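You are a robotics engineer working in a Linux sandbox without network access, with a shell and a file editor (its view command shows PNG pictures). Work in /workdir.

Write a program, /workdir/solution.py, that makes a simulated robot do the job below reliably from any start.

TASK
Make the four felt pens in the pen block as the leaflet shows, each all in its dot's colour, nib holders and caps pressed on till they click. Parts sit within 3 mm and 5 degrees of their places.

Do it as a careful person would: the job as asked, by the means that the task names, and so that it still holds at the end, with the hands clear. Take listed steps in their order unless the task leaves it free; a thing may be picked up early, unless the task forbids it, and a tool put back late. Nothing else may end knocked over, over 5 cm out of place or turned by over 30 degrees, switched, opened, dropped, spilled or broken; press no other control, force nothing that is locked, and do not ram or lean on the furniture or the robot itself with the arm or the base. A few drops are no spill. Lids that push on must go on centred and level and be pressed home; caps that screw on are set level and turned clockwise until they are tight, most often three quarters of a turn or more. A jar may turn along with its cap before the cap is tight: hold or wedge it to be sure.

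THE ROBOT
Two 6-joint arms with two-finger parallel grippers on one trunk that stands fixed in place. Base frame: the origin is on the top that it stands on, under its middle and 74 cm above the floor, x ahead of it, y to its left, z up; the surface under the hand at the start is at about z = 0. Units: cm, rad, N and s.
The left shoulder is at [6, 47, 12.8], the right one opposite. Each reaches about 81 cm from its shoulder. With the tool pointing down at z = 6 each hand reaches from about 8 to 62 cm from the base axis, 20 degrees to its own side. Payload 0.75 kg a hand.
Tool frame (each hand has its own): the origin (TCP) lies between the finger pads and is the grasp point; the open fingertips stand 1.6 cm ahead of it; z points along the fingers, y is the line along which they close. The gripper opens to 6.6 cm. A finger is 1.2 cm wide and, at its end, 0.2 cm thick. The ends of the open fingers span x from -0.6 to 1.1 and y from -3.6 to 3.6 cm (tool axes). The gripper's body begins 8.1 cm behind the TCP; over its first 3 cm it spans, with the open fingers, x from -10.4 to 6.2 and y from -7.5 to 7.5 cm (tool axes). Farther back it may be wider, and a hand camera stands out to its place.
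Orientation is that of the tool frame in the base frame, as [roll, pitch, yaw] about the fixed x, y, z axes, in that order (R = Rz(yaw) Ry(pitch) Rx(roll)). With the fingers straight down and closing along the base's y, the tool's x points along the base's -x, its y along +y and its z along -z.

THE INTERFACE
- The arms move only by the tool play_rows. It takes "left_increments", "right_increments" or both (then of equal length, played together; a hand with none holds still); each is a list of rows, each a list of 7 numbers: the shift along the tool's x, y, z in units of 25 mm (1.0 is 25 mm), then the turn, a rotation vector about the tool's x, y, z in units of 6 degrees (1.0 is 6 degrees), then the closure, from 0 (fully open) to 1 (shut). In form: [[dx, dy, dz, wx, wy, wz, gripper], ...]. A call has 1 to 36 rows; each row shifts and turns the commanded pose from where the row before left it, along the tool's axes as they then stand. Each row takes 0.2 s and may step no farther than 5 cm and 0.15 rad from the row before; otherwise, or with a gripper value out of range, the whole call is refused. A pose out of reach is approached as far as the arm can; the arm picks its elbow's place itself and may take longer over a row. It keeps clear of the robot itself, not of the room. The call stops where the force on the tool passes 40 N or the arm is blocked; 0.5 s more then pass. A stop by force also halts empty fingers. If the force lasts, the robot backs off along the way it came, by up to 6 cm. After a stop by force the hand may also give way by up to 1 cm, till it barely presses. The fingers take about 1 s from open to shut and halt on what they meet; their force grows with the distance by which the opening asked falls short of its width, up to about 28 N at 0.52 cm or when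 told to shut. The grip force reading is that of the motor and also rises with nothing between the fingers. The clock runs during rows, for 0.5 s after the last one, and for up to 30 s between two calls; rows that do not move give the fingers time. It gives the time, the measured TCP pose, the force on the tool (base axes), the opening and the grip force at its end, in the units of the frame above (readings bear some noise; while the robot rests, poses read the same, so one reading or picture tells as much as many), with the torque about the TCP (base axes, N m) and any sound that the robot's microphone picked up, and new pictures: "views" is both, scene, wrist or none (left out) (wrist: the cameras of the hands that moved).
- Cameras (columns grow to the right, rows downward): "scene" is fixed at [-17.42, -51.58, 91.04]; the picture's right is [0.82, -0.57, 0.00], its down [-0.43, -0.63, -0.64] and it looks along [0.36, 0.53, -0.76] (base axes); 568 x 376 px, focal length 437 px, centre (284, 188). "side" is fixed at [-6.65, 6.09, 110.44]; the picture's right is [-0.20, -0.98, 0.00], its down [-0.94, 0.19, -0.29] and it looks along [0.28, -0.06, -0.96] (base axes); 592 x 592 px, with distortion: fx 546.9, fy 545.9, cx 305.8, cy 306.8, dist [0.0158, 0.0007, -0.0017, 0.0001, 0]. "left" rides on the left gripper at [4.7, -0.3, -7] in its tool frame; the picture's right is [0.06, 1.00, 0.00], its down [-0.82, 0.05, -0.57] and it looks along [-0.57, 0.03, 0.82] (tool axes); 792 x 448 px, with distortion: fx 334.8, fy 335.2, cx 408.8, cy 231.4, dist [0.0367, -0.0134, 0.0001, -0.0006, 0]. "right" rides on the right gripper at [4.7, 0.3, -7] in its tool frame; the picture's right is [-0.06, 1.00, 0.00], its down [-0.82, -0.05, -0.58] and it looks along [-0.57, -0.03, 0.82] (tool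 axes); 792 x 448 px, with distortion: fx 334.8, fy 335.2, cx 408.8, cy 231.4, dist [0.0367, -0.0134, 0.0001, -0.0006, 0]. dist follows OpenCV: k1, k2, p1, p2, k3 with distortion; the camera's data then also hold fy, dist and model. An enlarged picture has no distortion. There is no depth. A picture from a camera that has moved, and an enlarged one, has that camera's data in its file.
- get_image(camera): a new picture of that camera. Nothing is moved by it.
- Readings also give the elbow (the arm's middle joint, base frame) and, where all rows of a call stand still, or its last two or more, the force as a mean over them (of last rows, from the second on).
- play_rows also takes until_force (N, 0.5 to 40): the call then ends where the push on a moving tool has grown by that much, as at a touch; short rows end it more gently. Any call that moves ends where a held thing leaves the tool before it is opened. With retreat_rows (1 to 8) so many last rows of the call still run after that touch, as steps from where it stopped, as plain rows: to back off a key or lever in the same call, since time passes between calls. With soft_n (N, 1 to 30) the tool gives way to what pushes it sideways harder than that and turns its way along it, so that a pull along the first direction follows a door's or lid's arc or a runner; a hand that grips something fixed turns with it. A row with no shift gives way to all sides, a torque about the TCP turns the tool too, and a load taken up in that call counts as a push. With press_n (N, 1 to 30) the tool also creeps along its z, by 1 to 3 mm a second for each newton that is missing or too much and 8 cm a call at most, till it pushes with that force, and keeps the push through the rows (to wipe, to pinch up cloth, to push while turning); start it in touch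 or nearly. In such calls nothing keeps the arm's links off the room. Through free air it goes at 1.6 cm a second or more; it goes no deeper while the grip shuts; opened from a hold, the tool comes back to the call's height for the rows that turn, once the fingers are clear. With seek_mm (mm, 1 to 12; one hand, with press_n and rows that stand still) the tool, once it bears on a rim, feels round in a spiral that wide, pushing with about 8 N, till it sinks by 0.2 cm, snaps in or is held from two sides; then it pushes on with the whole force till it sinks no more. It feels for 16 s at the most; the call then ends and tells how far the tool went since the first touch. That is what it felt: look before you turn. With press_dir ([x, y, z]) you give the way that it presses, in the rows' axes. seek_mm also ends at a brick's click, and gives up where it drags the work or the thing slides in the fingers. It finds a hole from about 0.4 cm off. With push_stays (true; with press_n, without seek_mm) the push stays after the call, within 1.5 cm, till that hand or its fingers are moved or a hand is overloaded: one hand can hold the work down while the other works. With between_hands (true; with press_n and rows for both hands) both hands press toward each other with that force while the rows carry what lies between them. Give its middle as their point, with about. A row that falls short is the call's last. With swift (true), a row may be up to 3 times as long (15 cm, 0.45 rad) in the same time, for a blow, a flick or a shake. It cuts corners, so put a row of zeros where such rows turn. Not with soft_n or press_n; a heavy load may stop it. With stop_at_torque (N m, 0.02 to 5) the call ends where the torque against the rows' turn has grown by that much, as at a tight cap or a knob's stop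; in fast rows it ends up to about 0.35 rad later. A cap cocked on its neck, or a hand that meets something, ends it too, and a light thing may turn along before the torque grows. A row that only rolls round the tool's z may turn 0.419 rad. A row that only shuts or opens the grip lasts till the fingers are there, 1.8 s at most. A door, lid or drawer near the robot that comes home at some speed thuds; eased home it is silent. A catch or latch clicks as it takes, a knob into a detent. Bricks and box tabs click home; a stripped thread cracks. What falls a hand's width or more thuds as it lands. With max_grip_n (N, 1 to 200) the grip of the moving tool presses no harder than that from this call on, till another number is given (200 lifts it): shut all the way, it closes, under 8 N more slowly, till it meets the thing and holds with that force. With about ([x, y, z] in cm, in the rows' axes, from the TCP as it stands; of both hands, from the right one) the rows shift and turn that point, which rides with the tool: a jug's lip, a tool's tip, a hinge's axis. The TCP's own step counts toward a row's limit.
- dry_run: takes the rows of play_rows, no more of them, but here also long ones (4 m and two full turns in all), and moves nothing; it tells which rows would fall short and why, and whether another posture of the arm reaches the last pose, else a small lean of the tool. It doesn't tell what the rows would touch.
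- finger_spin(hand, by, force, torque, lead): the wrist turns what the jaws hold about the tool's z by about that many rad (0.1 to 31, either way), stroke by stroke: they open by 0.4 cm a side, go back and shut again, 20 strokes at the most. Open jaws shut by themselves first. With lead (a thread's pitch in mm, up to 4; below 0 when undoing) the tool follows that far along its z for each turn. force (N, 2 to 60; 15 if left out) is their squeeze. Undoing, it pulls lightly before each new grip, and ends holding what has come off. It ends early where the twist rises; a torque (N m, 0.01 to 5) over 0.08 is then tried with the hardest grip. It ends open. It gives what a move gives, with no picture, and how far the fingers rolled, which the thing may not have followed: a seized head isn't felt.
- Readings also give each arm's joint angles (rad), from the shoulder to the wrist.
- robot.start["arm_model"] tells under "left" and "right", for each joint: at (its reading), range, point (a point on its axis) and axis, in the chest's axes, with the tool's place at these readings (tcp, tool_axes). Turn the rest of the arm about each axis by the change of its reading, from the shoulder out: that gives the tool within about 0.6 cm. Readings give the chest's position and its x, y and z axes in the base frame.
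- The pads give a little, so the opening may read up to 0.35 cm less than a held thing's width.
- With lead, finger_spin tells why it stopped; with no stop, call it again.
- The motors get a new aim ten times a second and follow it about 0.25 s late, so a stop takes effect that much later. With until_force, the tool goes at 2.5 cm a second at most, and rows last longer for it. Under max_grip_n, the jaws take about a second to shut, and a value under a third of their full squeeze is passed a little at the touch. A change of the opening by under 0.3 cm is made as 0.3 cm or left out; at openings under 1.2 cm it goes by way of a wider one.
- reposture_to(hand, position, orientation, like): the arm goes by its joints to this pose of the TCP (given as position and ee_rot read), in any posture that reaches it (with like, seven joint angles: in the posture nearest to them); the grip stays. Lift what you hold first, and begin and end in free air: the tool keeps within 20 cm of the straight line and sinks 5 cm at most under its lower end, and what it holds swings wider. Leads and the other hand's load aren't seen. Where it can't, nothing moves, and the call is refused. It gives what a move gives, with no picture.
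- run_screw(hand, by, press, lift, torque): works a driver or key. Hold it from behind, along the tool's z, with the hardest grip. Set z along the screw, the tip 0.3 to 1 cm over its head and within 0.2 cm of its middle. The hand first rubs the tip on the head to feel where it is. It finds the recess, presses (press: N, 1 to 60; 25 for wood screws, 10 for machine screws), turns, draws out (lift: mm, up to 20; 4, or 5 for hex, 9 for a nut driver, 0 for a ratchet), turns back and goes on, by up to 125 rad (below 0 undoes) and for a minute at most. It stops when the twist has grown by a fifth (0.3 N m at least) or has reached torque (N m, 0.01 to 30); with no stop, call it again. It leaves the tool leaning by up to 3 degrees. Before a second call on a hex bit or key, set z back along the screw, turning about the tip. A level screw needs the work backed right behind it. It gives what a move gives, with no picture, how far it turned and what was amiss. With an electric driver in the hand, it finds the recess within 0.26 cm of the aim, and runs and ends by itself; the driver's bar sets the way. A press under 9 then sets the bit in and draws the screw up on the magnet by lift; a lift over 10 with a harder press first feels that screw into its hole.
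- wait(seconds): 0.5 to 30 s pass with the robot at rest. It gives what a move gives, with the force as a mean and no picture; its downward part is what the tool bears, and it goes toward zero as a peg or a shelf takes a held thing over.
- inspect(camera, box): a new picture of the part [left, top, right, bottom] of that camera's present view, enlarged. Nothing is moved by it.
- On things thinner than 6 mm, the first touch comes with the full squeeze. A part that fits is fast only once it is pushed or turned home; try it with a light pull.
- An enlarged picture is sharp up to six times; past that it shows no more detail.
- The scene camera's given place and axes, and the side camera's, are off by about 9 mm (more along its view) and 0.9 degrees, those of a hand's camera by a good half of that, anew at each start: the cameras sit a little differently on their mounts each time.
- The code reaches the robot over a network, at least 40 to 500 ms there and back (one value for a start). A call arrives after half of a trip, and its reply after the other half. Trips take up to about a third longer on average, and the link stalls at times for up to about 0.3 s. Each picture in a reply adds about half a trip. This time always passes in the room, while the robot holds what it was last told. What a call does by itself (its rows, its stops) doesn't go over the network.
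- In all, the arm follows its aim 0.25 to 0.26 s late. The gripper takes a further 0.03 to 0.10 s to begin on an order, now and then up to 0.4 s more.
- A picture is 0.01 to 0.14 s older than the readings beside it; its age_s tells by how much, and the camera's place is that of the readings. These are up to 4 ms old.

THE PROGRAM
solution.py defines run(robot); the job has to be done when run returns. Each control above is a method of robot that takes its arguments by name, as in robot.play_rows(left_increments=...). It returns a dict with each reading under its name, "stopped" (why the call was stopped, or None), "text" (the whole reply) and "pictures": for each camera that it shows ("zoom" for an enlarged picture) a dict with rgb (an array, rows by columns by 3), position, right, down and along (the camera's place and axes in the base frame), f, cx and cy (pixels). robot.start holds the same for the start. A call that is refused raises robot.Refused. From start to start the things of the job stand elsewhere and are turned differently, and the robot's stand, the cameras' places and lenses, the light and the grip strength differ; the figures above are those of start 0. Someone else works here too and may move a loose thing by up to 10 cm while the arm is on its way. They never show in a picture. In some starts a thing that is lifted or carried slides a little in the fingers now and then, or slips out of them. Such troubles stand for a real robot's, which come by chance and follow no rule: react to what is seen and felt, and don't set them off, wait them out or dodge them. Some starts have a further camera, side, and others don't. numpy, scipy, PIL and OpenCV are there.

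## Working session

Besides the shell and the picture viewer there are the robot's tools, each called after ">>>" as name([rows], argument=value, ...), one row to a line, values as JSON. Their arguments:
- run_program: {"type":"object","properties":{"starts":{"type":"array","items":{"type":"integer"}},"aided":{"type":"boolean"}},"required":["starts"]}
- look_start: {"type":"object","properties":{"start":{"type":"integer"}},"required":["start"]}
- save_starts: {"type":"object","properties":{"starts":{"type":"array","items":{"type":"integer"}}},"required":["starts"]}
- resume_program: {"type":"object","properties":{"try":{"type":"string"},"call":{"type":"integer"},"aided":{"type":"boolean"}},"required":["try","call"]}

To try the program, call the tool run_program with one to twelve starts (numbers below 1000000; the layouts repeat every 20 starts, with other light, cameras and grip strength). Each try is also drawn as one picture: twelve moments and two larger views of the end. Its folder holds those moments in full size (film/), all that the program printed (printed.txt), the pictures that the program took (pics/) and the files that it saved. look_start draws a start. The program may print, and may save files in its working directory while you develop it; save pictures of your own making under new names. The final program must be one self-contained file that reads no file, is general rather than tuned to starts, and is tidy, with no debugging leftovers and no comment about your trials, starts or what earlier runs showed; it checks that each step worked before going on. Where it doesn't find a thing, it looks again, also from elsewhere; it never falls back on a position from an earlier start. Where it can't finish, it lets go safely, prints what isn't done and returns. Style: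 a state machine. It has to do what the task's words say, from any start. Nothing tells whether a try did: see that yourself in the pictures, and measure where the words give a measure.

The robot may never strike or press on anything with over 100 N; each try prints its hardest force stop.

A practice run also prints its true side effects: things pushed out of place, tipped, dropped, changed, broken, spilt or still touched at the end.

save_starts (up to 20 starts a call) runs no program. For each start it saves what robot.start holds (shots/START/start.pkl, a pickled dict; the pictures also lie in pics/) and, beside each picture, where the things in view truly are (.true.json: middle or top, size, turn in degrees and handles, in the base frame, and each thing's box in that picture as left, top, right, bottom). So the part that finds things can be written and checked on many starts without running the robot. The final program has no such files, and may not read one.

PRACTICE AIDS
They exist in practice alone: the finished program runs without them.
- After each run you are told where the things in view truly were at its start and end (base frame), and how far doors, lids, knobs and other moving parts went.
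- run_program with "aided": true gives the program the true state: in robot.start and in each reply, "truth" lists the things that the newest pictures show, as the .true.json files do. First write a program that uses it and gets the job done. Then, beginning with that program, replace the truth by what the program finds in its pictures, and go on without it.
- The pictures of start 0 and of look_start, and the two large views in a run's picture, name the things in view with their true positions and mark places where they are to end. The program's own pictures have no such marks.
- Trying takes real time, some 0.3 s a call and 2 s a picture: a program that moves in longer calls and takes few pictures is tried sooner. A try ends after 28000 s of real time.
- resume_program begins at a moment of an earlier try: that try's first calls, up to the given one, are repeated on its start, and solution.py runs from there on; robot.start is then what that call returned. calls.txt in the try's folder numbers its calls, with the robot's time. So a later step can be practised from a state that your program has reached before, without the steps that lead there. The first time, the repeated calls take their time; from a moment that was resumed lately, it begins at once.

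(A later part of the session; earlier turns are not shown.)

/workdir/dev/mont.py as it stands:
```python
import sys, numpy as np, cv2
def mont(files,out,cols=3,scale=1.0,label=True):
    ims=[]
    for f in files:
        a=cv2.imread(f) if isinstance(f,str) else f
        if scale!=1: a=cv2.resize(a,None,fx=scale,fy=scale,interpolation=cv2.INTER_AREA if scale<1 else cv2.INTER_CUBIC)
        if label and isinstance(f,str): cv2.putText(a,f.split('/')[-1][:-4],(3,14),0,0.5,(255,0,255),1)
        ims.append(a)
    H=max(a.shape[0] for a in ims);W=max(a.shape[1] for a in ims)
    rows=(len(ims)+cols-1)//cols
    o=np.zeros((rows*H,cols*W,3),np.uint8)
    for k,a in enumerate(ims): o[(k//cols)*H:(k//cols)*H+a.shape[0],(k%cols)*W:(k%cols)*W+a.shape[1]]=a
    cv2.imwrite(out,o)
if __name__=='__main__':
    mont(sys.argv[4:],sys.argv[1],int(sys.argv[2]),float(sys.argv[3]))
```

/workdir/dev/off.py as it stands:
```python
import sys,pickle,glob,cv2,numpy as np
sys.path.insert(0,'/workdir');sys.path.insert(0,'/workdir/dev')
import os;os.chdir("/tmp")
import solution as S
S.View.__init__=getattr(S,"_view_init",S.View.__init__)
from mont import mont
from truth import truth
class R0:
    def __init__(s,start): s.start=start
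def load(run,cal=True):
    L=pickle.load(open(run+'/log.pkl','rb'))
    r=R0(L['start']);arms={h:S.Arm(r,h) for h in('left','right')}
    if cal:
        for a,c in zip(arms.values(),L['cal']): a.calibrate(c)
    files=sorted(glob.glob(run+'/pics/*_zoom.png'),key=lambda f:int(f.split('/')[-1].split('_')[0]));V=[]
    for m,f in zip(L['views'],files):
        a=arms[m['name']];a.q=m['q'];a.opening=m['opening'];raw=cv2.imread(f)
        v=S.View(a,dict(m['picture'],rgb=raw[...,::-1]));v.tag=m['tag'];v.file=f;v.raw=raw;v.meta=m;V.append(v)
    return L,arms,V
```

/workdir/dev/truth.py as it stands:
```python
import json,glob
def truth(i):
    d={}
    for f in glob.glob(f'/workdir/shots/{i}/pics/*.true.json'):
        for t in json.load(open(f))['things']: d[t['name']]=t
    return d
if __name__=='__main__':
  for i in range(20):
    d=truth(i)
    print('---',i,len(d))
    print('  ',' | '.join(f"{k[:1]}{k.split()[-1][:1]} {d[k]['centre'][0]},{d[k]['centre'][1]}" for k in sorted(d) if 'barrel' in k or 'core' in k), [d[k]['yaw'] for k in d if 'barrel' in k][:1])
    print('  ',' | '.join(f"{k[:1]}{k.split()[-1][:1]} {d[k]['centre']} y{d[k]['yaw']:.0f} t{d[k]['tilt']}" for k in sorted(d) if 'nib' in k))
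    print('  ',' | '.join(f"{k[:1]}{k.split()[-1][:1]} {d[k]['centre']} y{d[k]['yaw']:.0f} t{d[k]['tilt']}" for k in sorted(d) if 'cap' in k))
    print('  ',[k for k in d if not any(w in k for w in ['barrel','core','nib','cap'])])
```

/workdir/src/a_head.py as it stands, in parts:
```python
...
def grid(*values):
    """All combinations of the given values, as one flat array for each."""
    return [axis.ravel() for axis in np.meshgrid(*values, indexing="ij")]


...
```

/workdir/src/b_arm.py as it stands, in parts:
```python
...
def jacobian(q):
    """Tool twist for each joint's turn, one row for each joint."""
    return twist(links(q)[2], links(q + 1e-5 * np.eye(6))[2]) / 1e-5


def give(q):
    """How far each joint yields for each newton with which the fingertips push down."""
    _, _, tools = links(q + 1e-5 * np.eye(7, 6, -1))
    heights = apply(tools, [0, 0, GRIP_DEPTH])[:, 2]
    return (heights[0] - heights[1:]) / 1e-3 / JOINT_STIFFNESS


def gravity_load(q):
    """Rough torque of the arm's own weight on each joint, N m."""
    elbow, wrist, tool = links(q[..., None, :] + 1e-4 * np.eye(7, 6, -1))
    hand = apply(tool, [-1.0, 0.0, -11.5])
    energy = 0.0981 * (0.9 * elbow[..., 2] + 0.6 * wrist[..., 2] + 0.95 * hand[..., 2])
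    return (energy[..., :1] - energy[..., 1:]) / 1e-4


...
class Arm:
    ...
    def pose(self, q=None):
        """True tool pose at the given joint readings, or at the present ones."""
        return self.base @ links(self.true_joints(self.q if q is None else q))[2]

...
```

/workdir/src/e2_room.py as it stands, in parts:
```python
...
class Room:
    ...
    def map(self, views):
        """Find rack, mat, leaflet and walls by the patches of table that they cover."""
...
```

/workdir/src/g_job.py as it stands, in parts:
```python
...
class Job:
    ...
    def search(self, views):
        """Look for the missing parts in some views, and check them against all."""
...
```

```bash
cd /workdir; grep -v "^ \[" runs/013_start0/notes.txt | cut -c1-170 | grep -v choose
```

```text
v-1 == prepare None cpu 0 
v0 == calibrate None cpu 1 
v16 == survey  cpu 6 
v24 == pick blue barrel cpu 15 left lean 0 roll 0 h 7.0
v25 pick blue barrel 0.60 [-0.10 -0.20 -0.05] [-0.01  0.00  1.00]
v26 pick blue barrel 0.66 [-0.09 -0.22  0.07] [-0.01  0.01  1.00]
v26 grip 1.87 [-0.01  0.02  0.00] [ 0.00  0.04 -0.01]
v26 == place blue barrel cpu 15 
v26 lookouts [2.00 0.00 0.00] 0.90 [-1.50  2.60  0.00] 0.85
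v27 held 0.92 [-0.11 -0.02  0.14  0.00  0.02 -0.00]
v28 held 0.74 [ 0.00  0.00 -0.01  0.00  0.00  0.00]
v28 marks [[-0.02  0.06 -0.00]
v28 above [0.01 0.06 0.33]
v29 down [-0.01  0.07 -1.04] 
v29 seat [ 0.02 -0.01 -0.02]
v30 == pick green barrel cpu 16 left lean 15 roll 3 h 7.0
v31 pick green barrel 0.82 [ 0.03 -0.06  0.01] [ 0.00 -0.01  1.00]
v32 pick green barrel 0.81 [ 0.04 -0.20  0.02] [0.00 0.03 1.00]
v32 grip 1.89 [-0.06  0.01  0.05] [ 0.00 -0.01 -0.02]
v32 == place green barrel cpu 16 
v32 lookouts [2.60 1.50 0.00] 0.85 [-1.50  2.60  0.00] 0.85
v33 held 0.64 [ 0.41 -1.37  0.38 -0.17 -0.06 -0.00]
v34 held 0.78 [ 0.13  0.02 -0.01  0.00 -0.02 -0.00]
v34 marks [[-0.03 -0.00 -0.00]
v34 above [-0.02 -0.03  0.41]
v35 down [-0.07 -0.49  0.09] 
v36 above [ 0.03 -0.01  0.47]
v36 down [-0.00 -0.49  0.07] 
v37 above [-0.04 -0.00  0.33]
v37 down [-0.05 -0.68  0.03] 
v38 above [ 0.03 -0.01  0.43]
v38 down [ 0.08 -0.46  0.03] 
v39 above [-0.01  0.07  0.34]
v39 down [-0.02 -0.34 -0.04] 
v40 above [0.04 0.01 0.44]
v40 down [-0.01 -0.44 -0.04] 
v41 seat [ 0.14 -1.76  2.70]
v42 == pick yellow barrel cpu 17 left lean 15 roll 3 h 7.0
v43 pick yellow barrel 0.82 [-0.09 -0.16  0.16] [0.00 0.00 1.00]
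v44 pick yellow barrel 0.89 [-0.09 -0.17  0.24] [0.00 0.00 1.00]
v44 grip 1.89 [-0.05 -0.05  0.01] [-0.03  0.03 -0.06]
v44 == place yellow barrel cpu 17 
v44 lookouts [2.60 1.50 0.00] 0.85 [-1.50  2.60  0.00] 0.85
v45 held 0.79 [ 0.07  0.03  0.06  0.01 -0.00  0.00]
v46 held 0.82 [-0.01 -0.00 -0.02 -0.00  0.00 -0.00]
v46 marks [[-0.03  0.04 -0.00]
v46 above [-0.06 -0.01  0.37]
v47 down [-0.03  0.00 -0.81] 
v47 seat [-0.08  0.01  0.01]
v48 == pick red barrel cpu 17 left lean 15 roll 3 h 7.0
v49 pick red barrel 0.93 [ 0.03  0.01 -0.03] [0.01 0.00 1.00]
v50 pick red barrel 0.92 [ 0.06  0.01 -0.04] [ 0.00 -0.00  1.00]
v50 grip 1.87 [-0.03  0.01 -0.06] [0.02 0.04 0.04]
v50 == place red barrel cpu 18 
v50 lookouts [2.60 1.50 0.00] 0.85 [-1.50  2.60  0.00] 0.85
v51 held 0.78 [ 0.03 -0.07 -0.03 -0.01 -0.00 -0.00]
v52 held 0.81 [-0.00  0.00 -0.00  0.00  0.00  0.00]
v52 marks [[-0.05  0.03 -0.00]
v52 above [-0.01 -0.04  0.37]
v53 down [ 0.05 -0.03 -0.80] 
v53 seat [-0.05  0.00 -0.02]
v54 == pick blue core cpu 18 left lean 15 roll 3 h 8.9
v55 pick blue core 1.00 [-0.14 -0.03  0.05] [ 0.02 -0.02  1.00]
v56 pick blue core 1.00 [-0.15 -0.04  0.05] [ 0.02 -0.02  1.00]
v56 grip 1.05 [ 0.01  0.01 -0.06] [-0.01  0.01 -0.04]
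v56 == place blue core cpu 18 
v56 lookouts [2.00 0.00 0.00] 0.90 [-1.73  1.00  0.00] 0.90
v57 held 0.79 [ 0.17 -0.27  0.02 -0.03 -0.02  0.00]
v58 held 0.76 [-0.00  0.00 -0.01  0.00  0.00 -0.00]
v58 pen 0.62 [-0.17 -0.25  0.13 -0.03  0.01  0.00]
v58 above [-0.01 -0.00  0.38]
v59 down [ 0.00 -0.02 -0.66] 
v59 seat [0.05 0.02 0.01]
v60 == pick green core cpu 19 left lean 15 roll 3 h 8.9
v61 pick green core 1.00 [-0.25 -0.18  0.14] [ 0.02 -0.01  1.00]
v62 pick green core 1.00 [-0.26 -0.17  0.14] [ 0.03 -0.01  1.00]
v62 grip 1.05 [-0.02 -0.03  0.01] [-0.03  0.01 -0.05]
v62 == place green core cpu 19 
v62 lookouts [2.00 0.00 0.00] 0.90 [-2.00  0.00  0.00] 0.90
v63 held 0.76 [ 0.31 -0.03  0.05 -0.00 -0.03  0.00]
v64 held 0.70 [-0.00 -0.00 -0.03  0.00  0.00 -0.00]
v64 pen 0.42 [-0.36  0.21 -0.03  0.04  0.00  0.00]
v64 above [-0.01  0.06  0.41]
v65 down [ 0.04 -0.01 -0.68] 
v65 seat [ 0.56 -0.83  1.52]
v66 == pick yellow core cpu 19 left lean 15 roll 3 h 8.9
v67 pick yellow core 0.93 [-0.04 -0.06 -0.02] [ 0.00 -0.00  1.00]
v68 pick yellow core 0.90 [-0.06 -0.06  0.03] [ 0.01 -0.00  1.00]
v68 grip 1.05 [ 0.02  0.07 -0.01] [ 0.03  0.05 -0.13]
v68 == place yellow core cpu 19 
v68 lookouts [2.00 0.00 0.00] 0.90 [-2.00  0.00  0.00] 0.90
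v69 held 0.62 [ 0.08 -0.12  0.12 -0.01 -0.00  0.00]
v70 held 0.61 [-0.01 -0.00 -0.05  0.00  0.00  0.00]
v70 pen 0.71 [ 0.01  0.01 -0.14 -0.01 -0.00  0.00]
v70 above [0.01 0.06 0.37]
v71 down [-0.03 -0.01 -0.84] 
v71 seat [-0.00  0.07  0.04]
v72 == pick red core cpu 20 left lean 15 roll 3 h 8.9
v73 pick red core 1.00 [-0.22 -0.22  0.08] [ 0.02 -0.01  1.00]
v74 pick red core 1.00 [-0.22 -0.23  0.06] [ 0.02 -0.01  1.00]
v74 grip 1.05 [-0.08  0.01  0.00] [-0.02  0.01 -0.06]
v74 == place red core cpu 20 
v74 lookouts [1.73 1.00 0.00] 0.90 [-2.00  0.00  0.00] 0.90
v75 held 0.74 [ 0.29 -0.12  0.02 -0.01 -0.03  0.00]
v76 held 0.73 [-0.01 -0.01 -0.03 -0.00  0.00 -0.00]
v76 pen 0.86 [ 0.04  0.03 -0.08 -0.00 -0.01  0.00]
v76 above [ 0.05 -0.05  0.46]
v77 down [ 0.02 -0.10 -0.69] 
v77 seat [-0.13 -0.06  0.07]
v78 == pick red holder cpu 20 left lean 65 roll 3 h 0.8
v79 pick red holder 0.96 [ 0.03 -0.12  0.07] [-0.85  0.47 -0.22]
v80 pick red holder 0.97 [ 0.01 -0.10  0.10] [-0.85  0.47 -0.22]
v80 grip 1.91 [-0.06 -0.07 -0.02] [ 0.04 -0.05  0.03]
v80 == place red holder cpu 21 
v80 lookouts [0.00 4.00 0.00] 0.13 [3.46 2.00 0.00] 0.05
v81 held 0.87 [-0.03  0.01 -0.01  0.01 -0.00  0.00]
v82 held 0.70 [-0.02 -0.00  0.04 -0.00 -0.01  0.00]
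v82 pen 0.19 [-0.23 -0.36  0.10 -0.01 -0.01  0.00]
v82 above [ 0.04 -0.03  0.45]
v83 down [ 0.11 -0.21 -0.23] 
v84 above [0.03 0.00 0.45]
v84 down [ 0.10 -0.20 -0.23] 
v85 above [-0.01  0.06  0.37]
v85 down [ 0.10 -0.19 -0.26] 
v86 above [ 0.02 -0.03  0.40]
v86 down [ 0.11 -0.21 -0.28] 
v87 above [ 0.00 -0.05  0.37]
v87 down [ 0.26 -0.10 -0.31] 
v88 above [-0.06 -0.02  0.44]
v88 down [ 0.02 -0.17 -0.49] 
v88 seat [ 0.09 -0.17  0.27]
v88 press 3 [-0.00  0.31 -0.24] 1.91 force: [0.4, -0.7, 10.0]
left_torque: [-0.11, 0.11, 0.0]
lef False
v88 press 7 [-0.03  0.60 -0.52] 1.91 force: [1.6, -2.1, 18.4]
left_torque: [-0.29, 0.12, -0.01]
l False
v88 press 12 [ 0.02  0.82 -0.78] 1.89 force: [4.1, -9.0, 29.1]
left_torque: [-0.63, 0.17, 0.01]
le False
v88 STOP stopped in row 5 (left hand): the force on the tool passed its limit at 45 N (the readings are from after the stop); the commanded pose is now the measured one
v88 cpu 21.29
```

```bash
cd /workdir/dev; python3 ov.py 013_start0 32-35,79-84 0.8
```

```text
(no output)
```

View /tmp/ov.png

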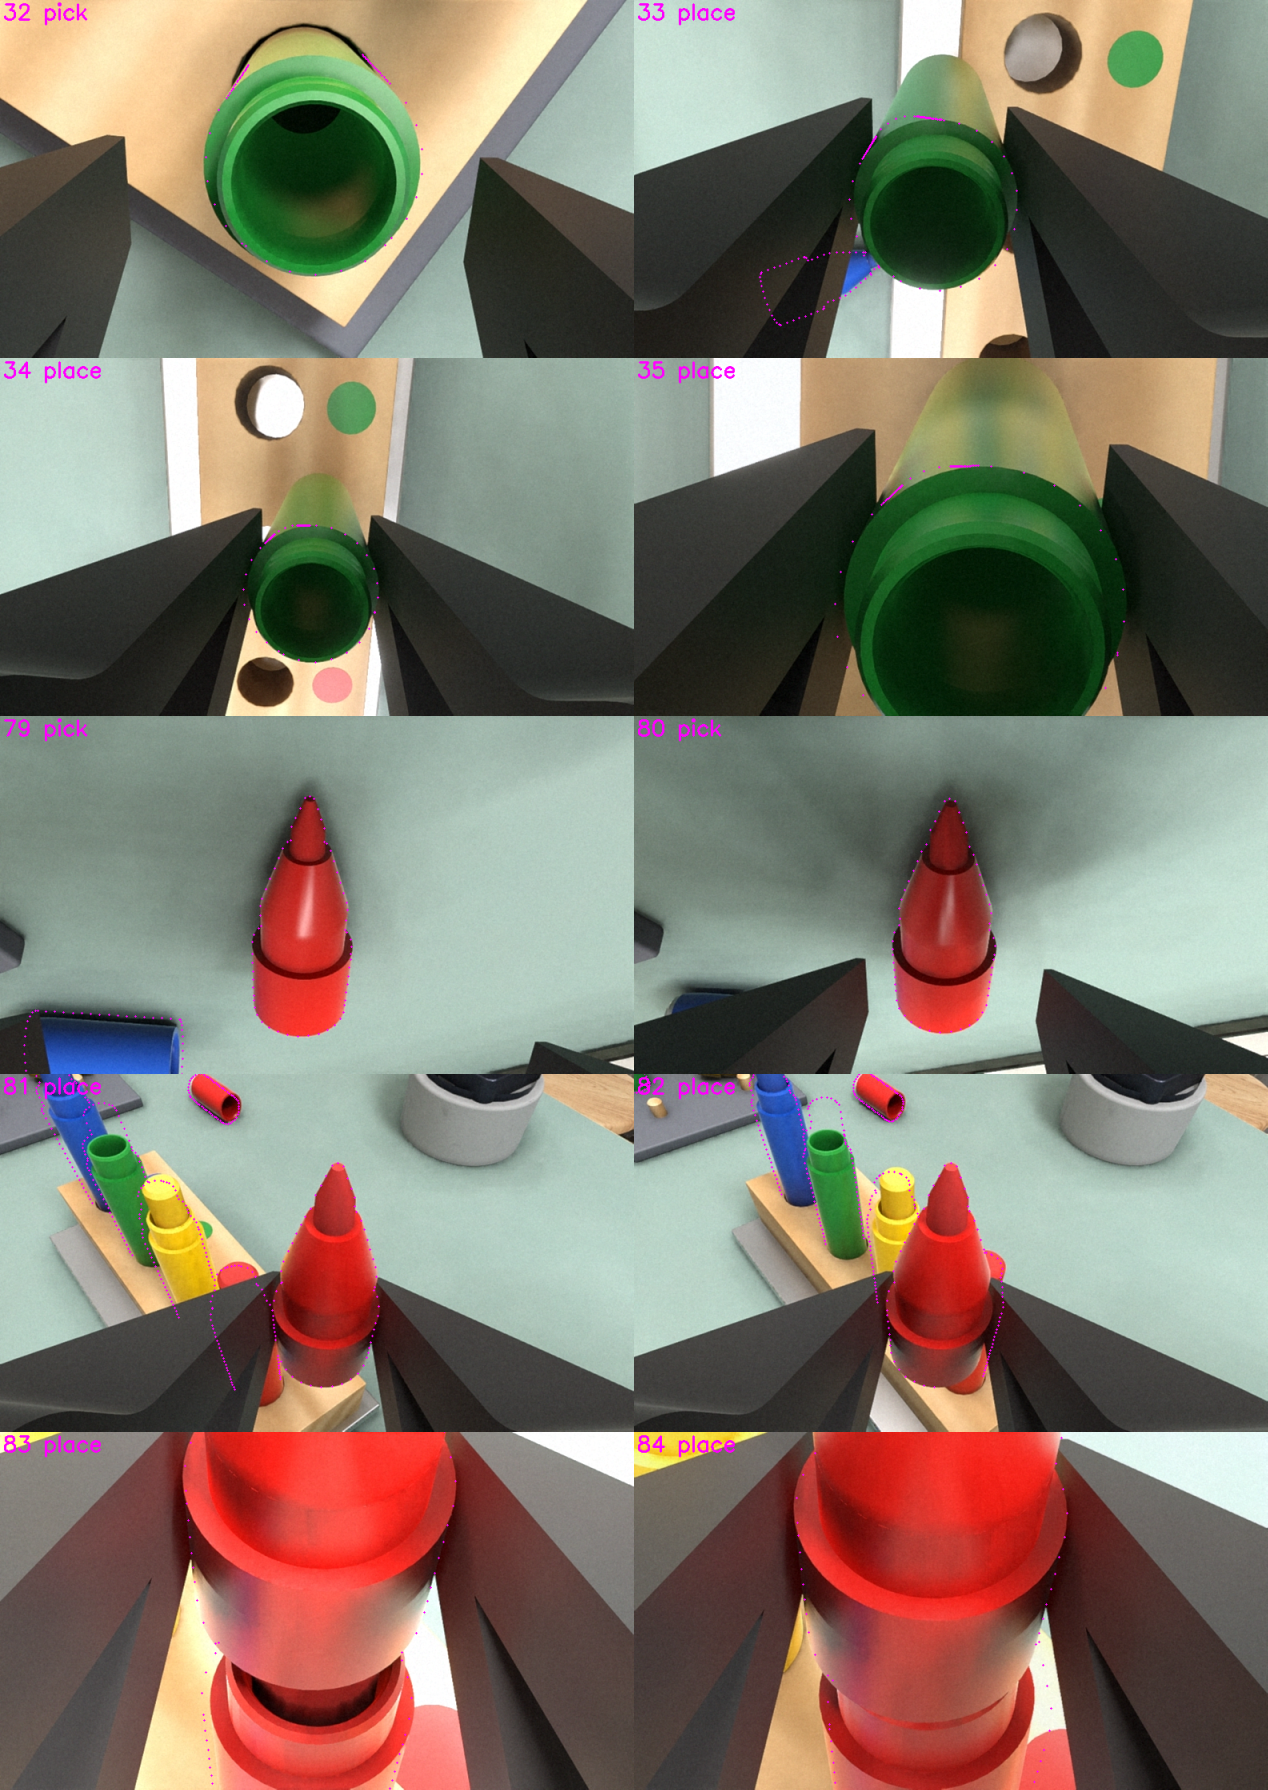

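```bash
cd /workdir/dev; python3 - <<'E'
from off import *
import re
np.set_printoptions(precision=1,suppress=True,linewidth=200)
L,arms,V=load('/workdir/runs/013_start0');a=arms['left']
for m in L['moves'][-10:]:
    t=m['out'][0]
    f=re.search(r'left_wrist_force: (.*)',t).group(1);tq=re.search(r'left_torque: (.*)',t).group(1)
    print((m['aims'][-1]-m['q'])*1e3,'give',S.give(m['q'])*1e3,f,tq)
print(m['q'])
print(L['moves'][-1]['out'][0][-700:])
print(set(re.sub(r'[-\d.]+','#',l) for m in L['moves'] for l in m['out'][0].split('\n') if not re.match(r'(left_|right_|clock|chest)',l)))
E
```

```text
[-1.5  8.2 -3.4  9.5 -7.3  7.0] give [ 0.0  1.4  1.0 14.8 -3.2  0.0] [-1.3, 1.8, 9.1] [0.06, 0.01, 0.02]
[ -2.2 -24.6 -15.9  -2.5   4.4  -1.2] give [ 0.0  1.4  1.0 15.0 -3.1  0.0] [0.6, -0.5, -3.4] [0.01, -0.08, 0.13]
[-0.9  7.0  1.7  2.1 -8.9  8.9] give [ 0.0  1.4  1.0 14.8 -3.2  0.0] [-0.4, 1.5, 8.4] [0.04, 0.09, -0.09]
[ -2.4 -21.9 -20.8   2.1   5.1  -2.3] give [ 0.0  1.4  1.0 15.0 -3.1  0.0] [0.2, 0.1, -2.7] [0.0, -0.05, 0.13]
[ 0.5  7.3 -7.3  6.6 -2.4  4.2] give [ 0.0  1.4  1.0 14.7 -3.3  0.0] [-0.1, 1.0, 6.0] [-0.04, 0.13, -0.16]
[  0.1   3.9 -15.8   9.3  -1.7   0.2] give [ 0.0  1.4  1.0 14.7 -3.2  0.0] [-1.2, 1.5, 5.3] [-0.08, 0.08, -0.02]
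[ -0.6   8.0   1.1  19.8 -11.8  -0.0] give [ 0.0  1.4  0.9 14.5 -3.2  0.0] [0.4, -0.7, 10.0] [-0.11, 0.11, 0.0]
[ -2.9  18.2   4.2  46.8 -14.1  -4.6] give [ 0.0  1.4  0.9 14.4 -3.2  0.0] [1.6, -2.1, 18.4] [-0.29, 0.12, -0.01]
[  4.3  31.7  11.6  90.3 -13.6 -21.2] give [ 0.0  1.4  0.9 14.2 -3.1  0.0] [4.1, -9.0, 29.1] [-0.63, 0.17, 0.01]
[ 14.1  43.9  26.3 138.5 -25.2 -23.4] give [ 0.0  1.4  0.9 14.2 -2.9  0.0] [1.3, -2.6, 0.7] [0.04, 0.03, -0.13]
[-0.6  0.3  1.9 -1.1  1.3 -0.9]
0.876]
left_elbow: [19.2, 38.61, 39.11]
right_position: [24.3, -46.96, 33.86]
right_ee_rot: [3.138, 0.091, -3.136]
right_wrist_force: [0.1, -0.2, -0.5]
right_torque: [0.01, 0.0, -0.02]
right_gripper_width: 6.59
right_grasp_force: 0.0
right_joint angles: [-0.002, -0.559, 0.0, 1.703, 0.003, 1.906, -0.007]
right_elbow: [-4.81, -47.0, 41.39]
left joints allow a turn about the tool's z of: [3.84, -2.094]
chest position: [-0.0, -0.02, 12.79]
chest axes: [[1.0, 0.0, 0.0], [0.0, 1.0, 0.0], [0.0, 0.0, 1.0]]
stops so far: 1, the hardest at 45 N
stopped in row 5 (left hand): the force on the tool passed its limit at 45 N (the readings are from after the stop); the commanded pose is now the measured one
{"right joints allow a turn about the tool's z of: [#, #]", 'heard: thud', 'heard: snap', 'stops so far: #, the hardest at # N', "left joints allow a turn about the tool's z of: [#, #]", 'stopped in row # (left hand): the force on the tool passed its limit at # N (the readings are from after the stop); the commanded pose is now the measured one'}
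```

```bash
cd /workdir/dev; python3 - <<'E'
from off import *
import re
np.set_printoptions(precision=2,suppress=True,linewidth=200)
L,arms,V=load('/workdir/runs/013_start0');a=arms['left']
for i,m in enumerate(L['moves']):
    t=m['out'][0]
    if 'heard' in t: print(i-len(L['moves']),m['v'],re.findall('heard.*',t))
for m in L['moves'][-7:]:
    print(m['q'],a.pose(m['q'])[:3,3],re.search(r'left_grasp_force: (.*)',m['out'][0]).group(1))
print(L['moves'][-1]['out'][0][:330])
E
python3 mont.py /tmp/ov.png 2 1 /workdir/runs/013_start0/film/$(ls /workdir/runs/013_start0/film | tail -1); ls /workdir/runs/013_start0/film
```

```text
-66 66 ['heard: thud']
-3 89 ['heard: snap']
[-0.55  0.33  1.91 -1.19  1.37 -0.93] [27.31 12.29 11.90] 27.6
[-0.55  0.35  1.92 -1.21  1.36 -0.90] [27.39 12.15 10.96] 27.8
[-0.55  0.36  1.91 -1.21  1.36 -0.90] [27.46 12.15 10.93] 28.0
[-0.55  0.36  1.91 -1.17  1.36 -0.90] [27.37 12.58 10.44] 27.7
[-0.55  0.35  1.91 -1.15  1.35 -0.89] [27.32 12.86 10.18] 27.5
[-0.56  0.35  1.91 -1.12  1.34 -0.88] [27.34 13.05  9.93] 27.9
[-0.56  0.34  1.90 -1.09  1.34 -0.88] [27.36 13.06  9.95] 28.8
clock: 558.4
left_position: [28.33, 12.51, 10.56]
left_ee_rot: [-3.049, -1.051, -2.349]
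left_wrist_force: [1.3, -2.6, 0.7]
left_torque: [0.04, 0.03, -0.13]
left_gripper_width: 1.89
left_grasp_force: 28.8
left_joint angles: [0.564, 0.342, 0.0, 1.899, 1.094, 1.335, 0.876]
left_elbow: [19.2, 38.61, 39.11]
right_position: [24.3, -46
00_0s.png
01_26s.png
02_63s.png
03_97s.png
04_126s.png
05_165s.png
06_196s.png
07_244s.png
08_303s.png
09_377s.png
10_466s.png
11_558s.png
```

```bash
cd /workdir/dev; cat > t13.py <<'E'
from off import *
import re
np.set_printoptions(precision=2,suppress=True,linewidth=200)
L,arms,V=load('/workdir/runs/013_start0');a=arms['left']
T=[];D=[];G=[]
for m in L['moves'][:-1]:
    if m['name']!='left':continue
    t=m['out'][0]
    f=eval(re.findall(r'left_wrist_force: (.*)',t)[-1]);tq=eval(re.findall(r'left_torque: (.*)',t)[-1])
    J=S.jacobian(m['q']);tau=J@np.r_[np.array(f)/100,tq]
    T.append(-tau);D.append(m['aims'][-1]-m['q']);G.append(S.gravity_load(m['q']))
T,D,G=map(np.array,(T,D,G))
import matplotlib;matplotlib.use('Agg');import matplotlib.pyplot as P
f,ax=P.subplots(2,3,figsize=(13,7))
for j in range(6):
    A=np.c_[T[:,j],G[:,j],np.ones(len(T))];c=np.linalg.lstsq(A,D[:,j],rcond=None)[0]
    print(j,'K %.0f'%(1/c[0]),c[1:]*1e3,np.std(D[:,j]-A@c)*1e3)
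    ax.flat[j].plot(T[:,j],(D[:,j]-c[1]*G[:,j])*1e3,'.');ax.flat[j].grid()
P.tight_layout();P.savefig('/tmp/ov.png',dpi=75)
E
python3 t13.py
```

```text
Traceback (most recent call last):
  File "/workdir/dev/t13.py", line 13, in <module>
    import matplotlib;matplotlib.use('Agg');import matplotlib.pyplot as P
    ^^^^^^^^^^^^^^^^^
ModuleNotFoundError: No module named 'matplotlib'
```

```bash
cd /workdir/dev; sed -i '/matplotlib/d;/P.subplots/d;/ax.flat/d;/P.tight/d' t13.py; cat >> t13.py <<'E'
print(T[-4:]);print(D[-4:]*1e3);print(T[-4:]/D[-4:])
E
python3 t13.py
```

```text
0 K 746 [0.00 0.79] 2.791195084785441
1 K 228 [-1.30 -1.98] 10.385266374703583
2 K 231 [-0.70 -7.39] 5.306559231459072
3 K 70 [-7.52  0.32] 3.6045480207867744
4 K 2157 [ 1.35 -0.97] 4.893672632022098
5 K 19 [62.18  0.42] 4.16809996008171
[[ 0.11  1.95  0.63  0.56 -0.96  0.01]
 [ 0.02  3.72  2.29  1.61 -1.14  0.02]
 [-0.08  6.95  4.65  3.10 -1.85 -0.08]
 [ 0.59 11.19  8.75  5.81 -2.28 -0.22]]
[[  0.14   3.88 -15.84   9.35  -1.69   0.20]
 [ -0.63   8.00   1.13  19.76 -11.83  -0.04]
 [ -2.87  18.16   4.20  46.76 -14.08  -4.56]
 [  4.29  31.74  11.58  90.27 -13.64 -21.16]]
[[ 733.95  502.16  -39.63   59.41  566.95   41.84]
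 [ -27.57  464.39 2024.85   81.30   96.09 -528.07]
 [  26.28  382.47 1106.52   66.38  131.69   16.87]
 [ 136.92  352.66  756.24   64.36  167.05   10.29]]
```

```bash
cd /workdir/dev; cat feas.py; python3 -c "
import pickle;L=pickle.load(open('layouts.pkl','rb'));print(type(L),len(L));print(L[0])" | cut -c1-900; python3 - <<'E'
import json,glob
for t in json.load(open(glob.glob('/workdir/shots/0/pics/*scene.true.json')[0]))['things']:
    if 'red' in t['name'] or 'green' in t['name']: print({k:v for k,v in t.items() if k!='box'})
E
```

```text
from off import *
import time
np.set_printoptions(precision=2,suppress=True,linewidth=200)
LY=pickle.load(open('/workdir/dev/layouts.pkl','rb'))
name={'barrel':'pen barrel','core':'ink core','holder':'nib holder','cap':'jumbo cap'}
def world(i,rng):
    st=pickle.load(open(f'/workdir/shots/{i}/start.pkl','rb'));r=R0(st);arms=[S.Arm(r,h) for h in('left','right')]
    T=truth(i);R=S.Room(arms);l=LY[i];R.block=np.r_[l['block'][0]+.7,l['block'][1],4,0];R.leaflet=l['leaflet'];R.mat=l['mat']
    P={}
    for k in S.KINDS:
        for c in S.COLOURS:
            t=T[c+' '+name[k]];p=S.Part(k,c,None);m=np.array(t['centre'])
            if k in('barrel','core') or m[2]>2.6: p.pose=S.frame(origin=[m[0],m[1],.8])
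            else:
                rot=S.turn(2,rng.uniform(0,6.28))@S.turn(1,np.pi/2+(.19 if k=='holder' else 0))
                p.pose=S.frame(rot,m-rot[:,2]*p.height/2)
                p.pose[2,3]=(1.0 if k=='holder' else 1.05)+(.8 if m[2]>1.4 else 0)
            P[k,c]=p
    xy=np.array([p.middle[:2] for (k,c),p in P.items() if k in('barrel','core')])
    d=np.mean([P['barrel',c].middle-P['core',c].middle for c in S.COLOURS],0)
    R.rack=np.r_[xy.mean(0),np.arctan2(d[1],d[0])];R.walls=(R.block[0]+40.5,R.block[1]-68)
    return arms,R,P
if __name__=='__main__':
  for i in map(int,sys.argv[1:]):
    arms,R,P=world(i,np.random.default_rng(i));out=[];t0=time.time()
    for k in S.KINDS:
        row=[]
        for c in (S.COLOURS[::-1] if k in('barrel','core') else S.COLOURS):
            p=P[k,c];hole=S.apply(S.block_pose(R.block),S.BLOCK_MARKS[4+S.COLOURS.index(c)])
            seat=p.copy(S.frame(origin=[hole[0],hole[1],1+{'barrel':0,'core':1.2,'holder':8.1,'cap':9.7}[k]]))
            obs=R.obstacles()+[o for o in P.values() if o is not p]
            best=(np.inf,None,None);anypick=False
            for a in arms:
                H=list(S.grasps(a,p))
                _,c1=S.poses_for(a,p,H,obs,3.5)
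                _,c2=S.poses_for(a,seat,H,R.obstacles()+[o for o in P.values() if o is not p and not(o.colour==c and S.length(o.middle[:2]-hole[:2])<.1)],{'barrel':4.5,'core':9,'holder':3.5,'cap':4.5}[k])
                anypick|=np.isfinite(c1).any()
                tot=c1+c2+[h.cost for h in H];j=tot.argmin()
                if tot[j]<best[0]: best=(tot[j],a,H[j])
            row.append('%s%2d%s %.1f'%(best[1].name[0],best[2].lean,'^' if best[2].roll else '_',best[0]) if best[1] else ('stage   ' if anypick else 'STUCK   '))
            P[k,c]=seat
        out.append(' '.join(row))
    print('%2d'%i,R.block[:2],' | '.join(out),'%.0fs'%(time.time()-t0))
<class 'dict'> 20
{'block': array([26.     ,  3.95   , -0.03125]), 'leaflet': array([43.      , -0.3     ,  0.078125]), 'mat': array([ 2.6500e+01, -2.8050e+01,  1.5625e-02])}
{'name': 'red pen barrel', 'centre': [30.2, 34.3, 5.3], 'size': [2.0, 2.0, 8.9], 'yaw': -82.0, 'tilt': 0, 'foot_top_z': [0.8, 9.7]}
{'name': 'red ink core', 'centre': [22.6, 38.3, 5.7], 'size': [1.2, 1.2, 9.8], 'yaw': -82.0, 'tilt': 0, 'foot_top_z': [0.8, 10.6]}
{'name': 'green pen barrel', 'centre': [30.9, 29.4, 5.3], 'size': [2.0, 2.0, 8.9], 'yaw': -82.0, 'tilt': 0, 'foot_top_z': [0.8, 9.7]}
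{'name': 'green ink core', 'centre': [21.9, 43.3, 5.7], 'size': [1.2, 1.2, 9.8], 'yaw': -82.0, 'tilt': 0, 'foot_top_z': [0.8, 10.6]}
{'name': 'red nib holder', 'centre': [35.1, -10.6, 0.9], 'size': [2.0, 2.0, 4.5], 'yaw': 151.0, 'tilt': 101, 'foot_top_z': [-0.6, 2.3]}
{'name': 'red jumbo cap', 'centre': [15.3, -13.4, 1.1], 'size': [2.1, 2.1, 4.0], 'yaw': 97.0, 'tilt': 90, 'foot_top_z': [0.0, 2.1]}
{'name': 'green nib holder', 'centre': [23.5, -30.5, 3.1], 'size': [2.0, 2.0, 4.5], 'yaw': -90.0, 'tilt': 0, 'foot_top_z': [0.8, 5.3]}
{'name': 'green jumbo cap', 'centre': [30.5, -25.5, 2.8], 'size': [2.1, 2.1, 4.0], 'yaw': -90.0, 'tilt': 0, 'foot_top_z': [0.8, 4.9]}
```

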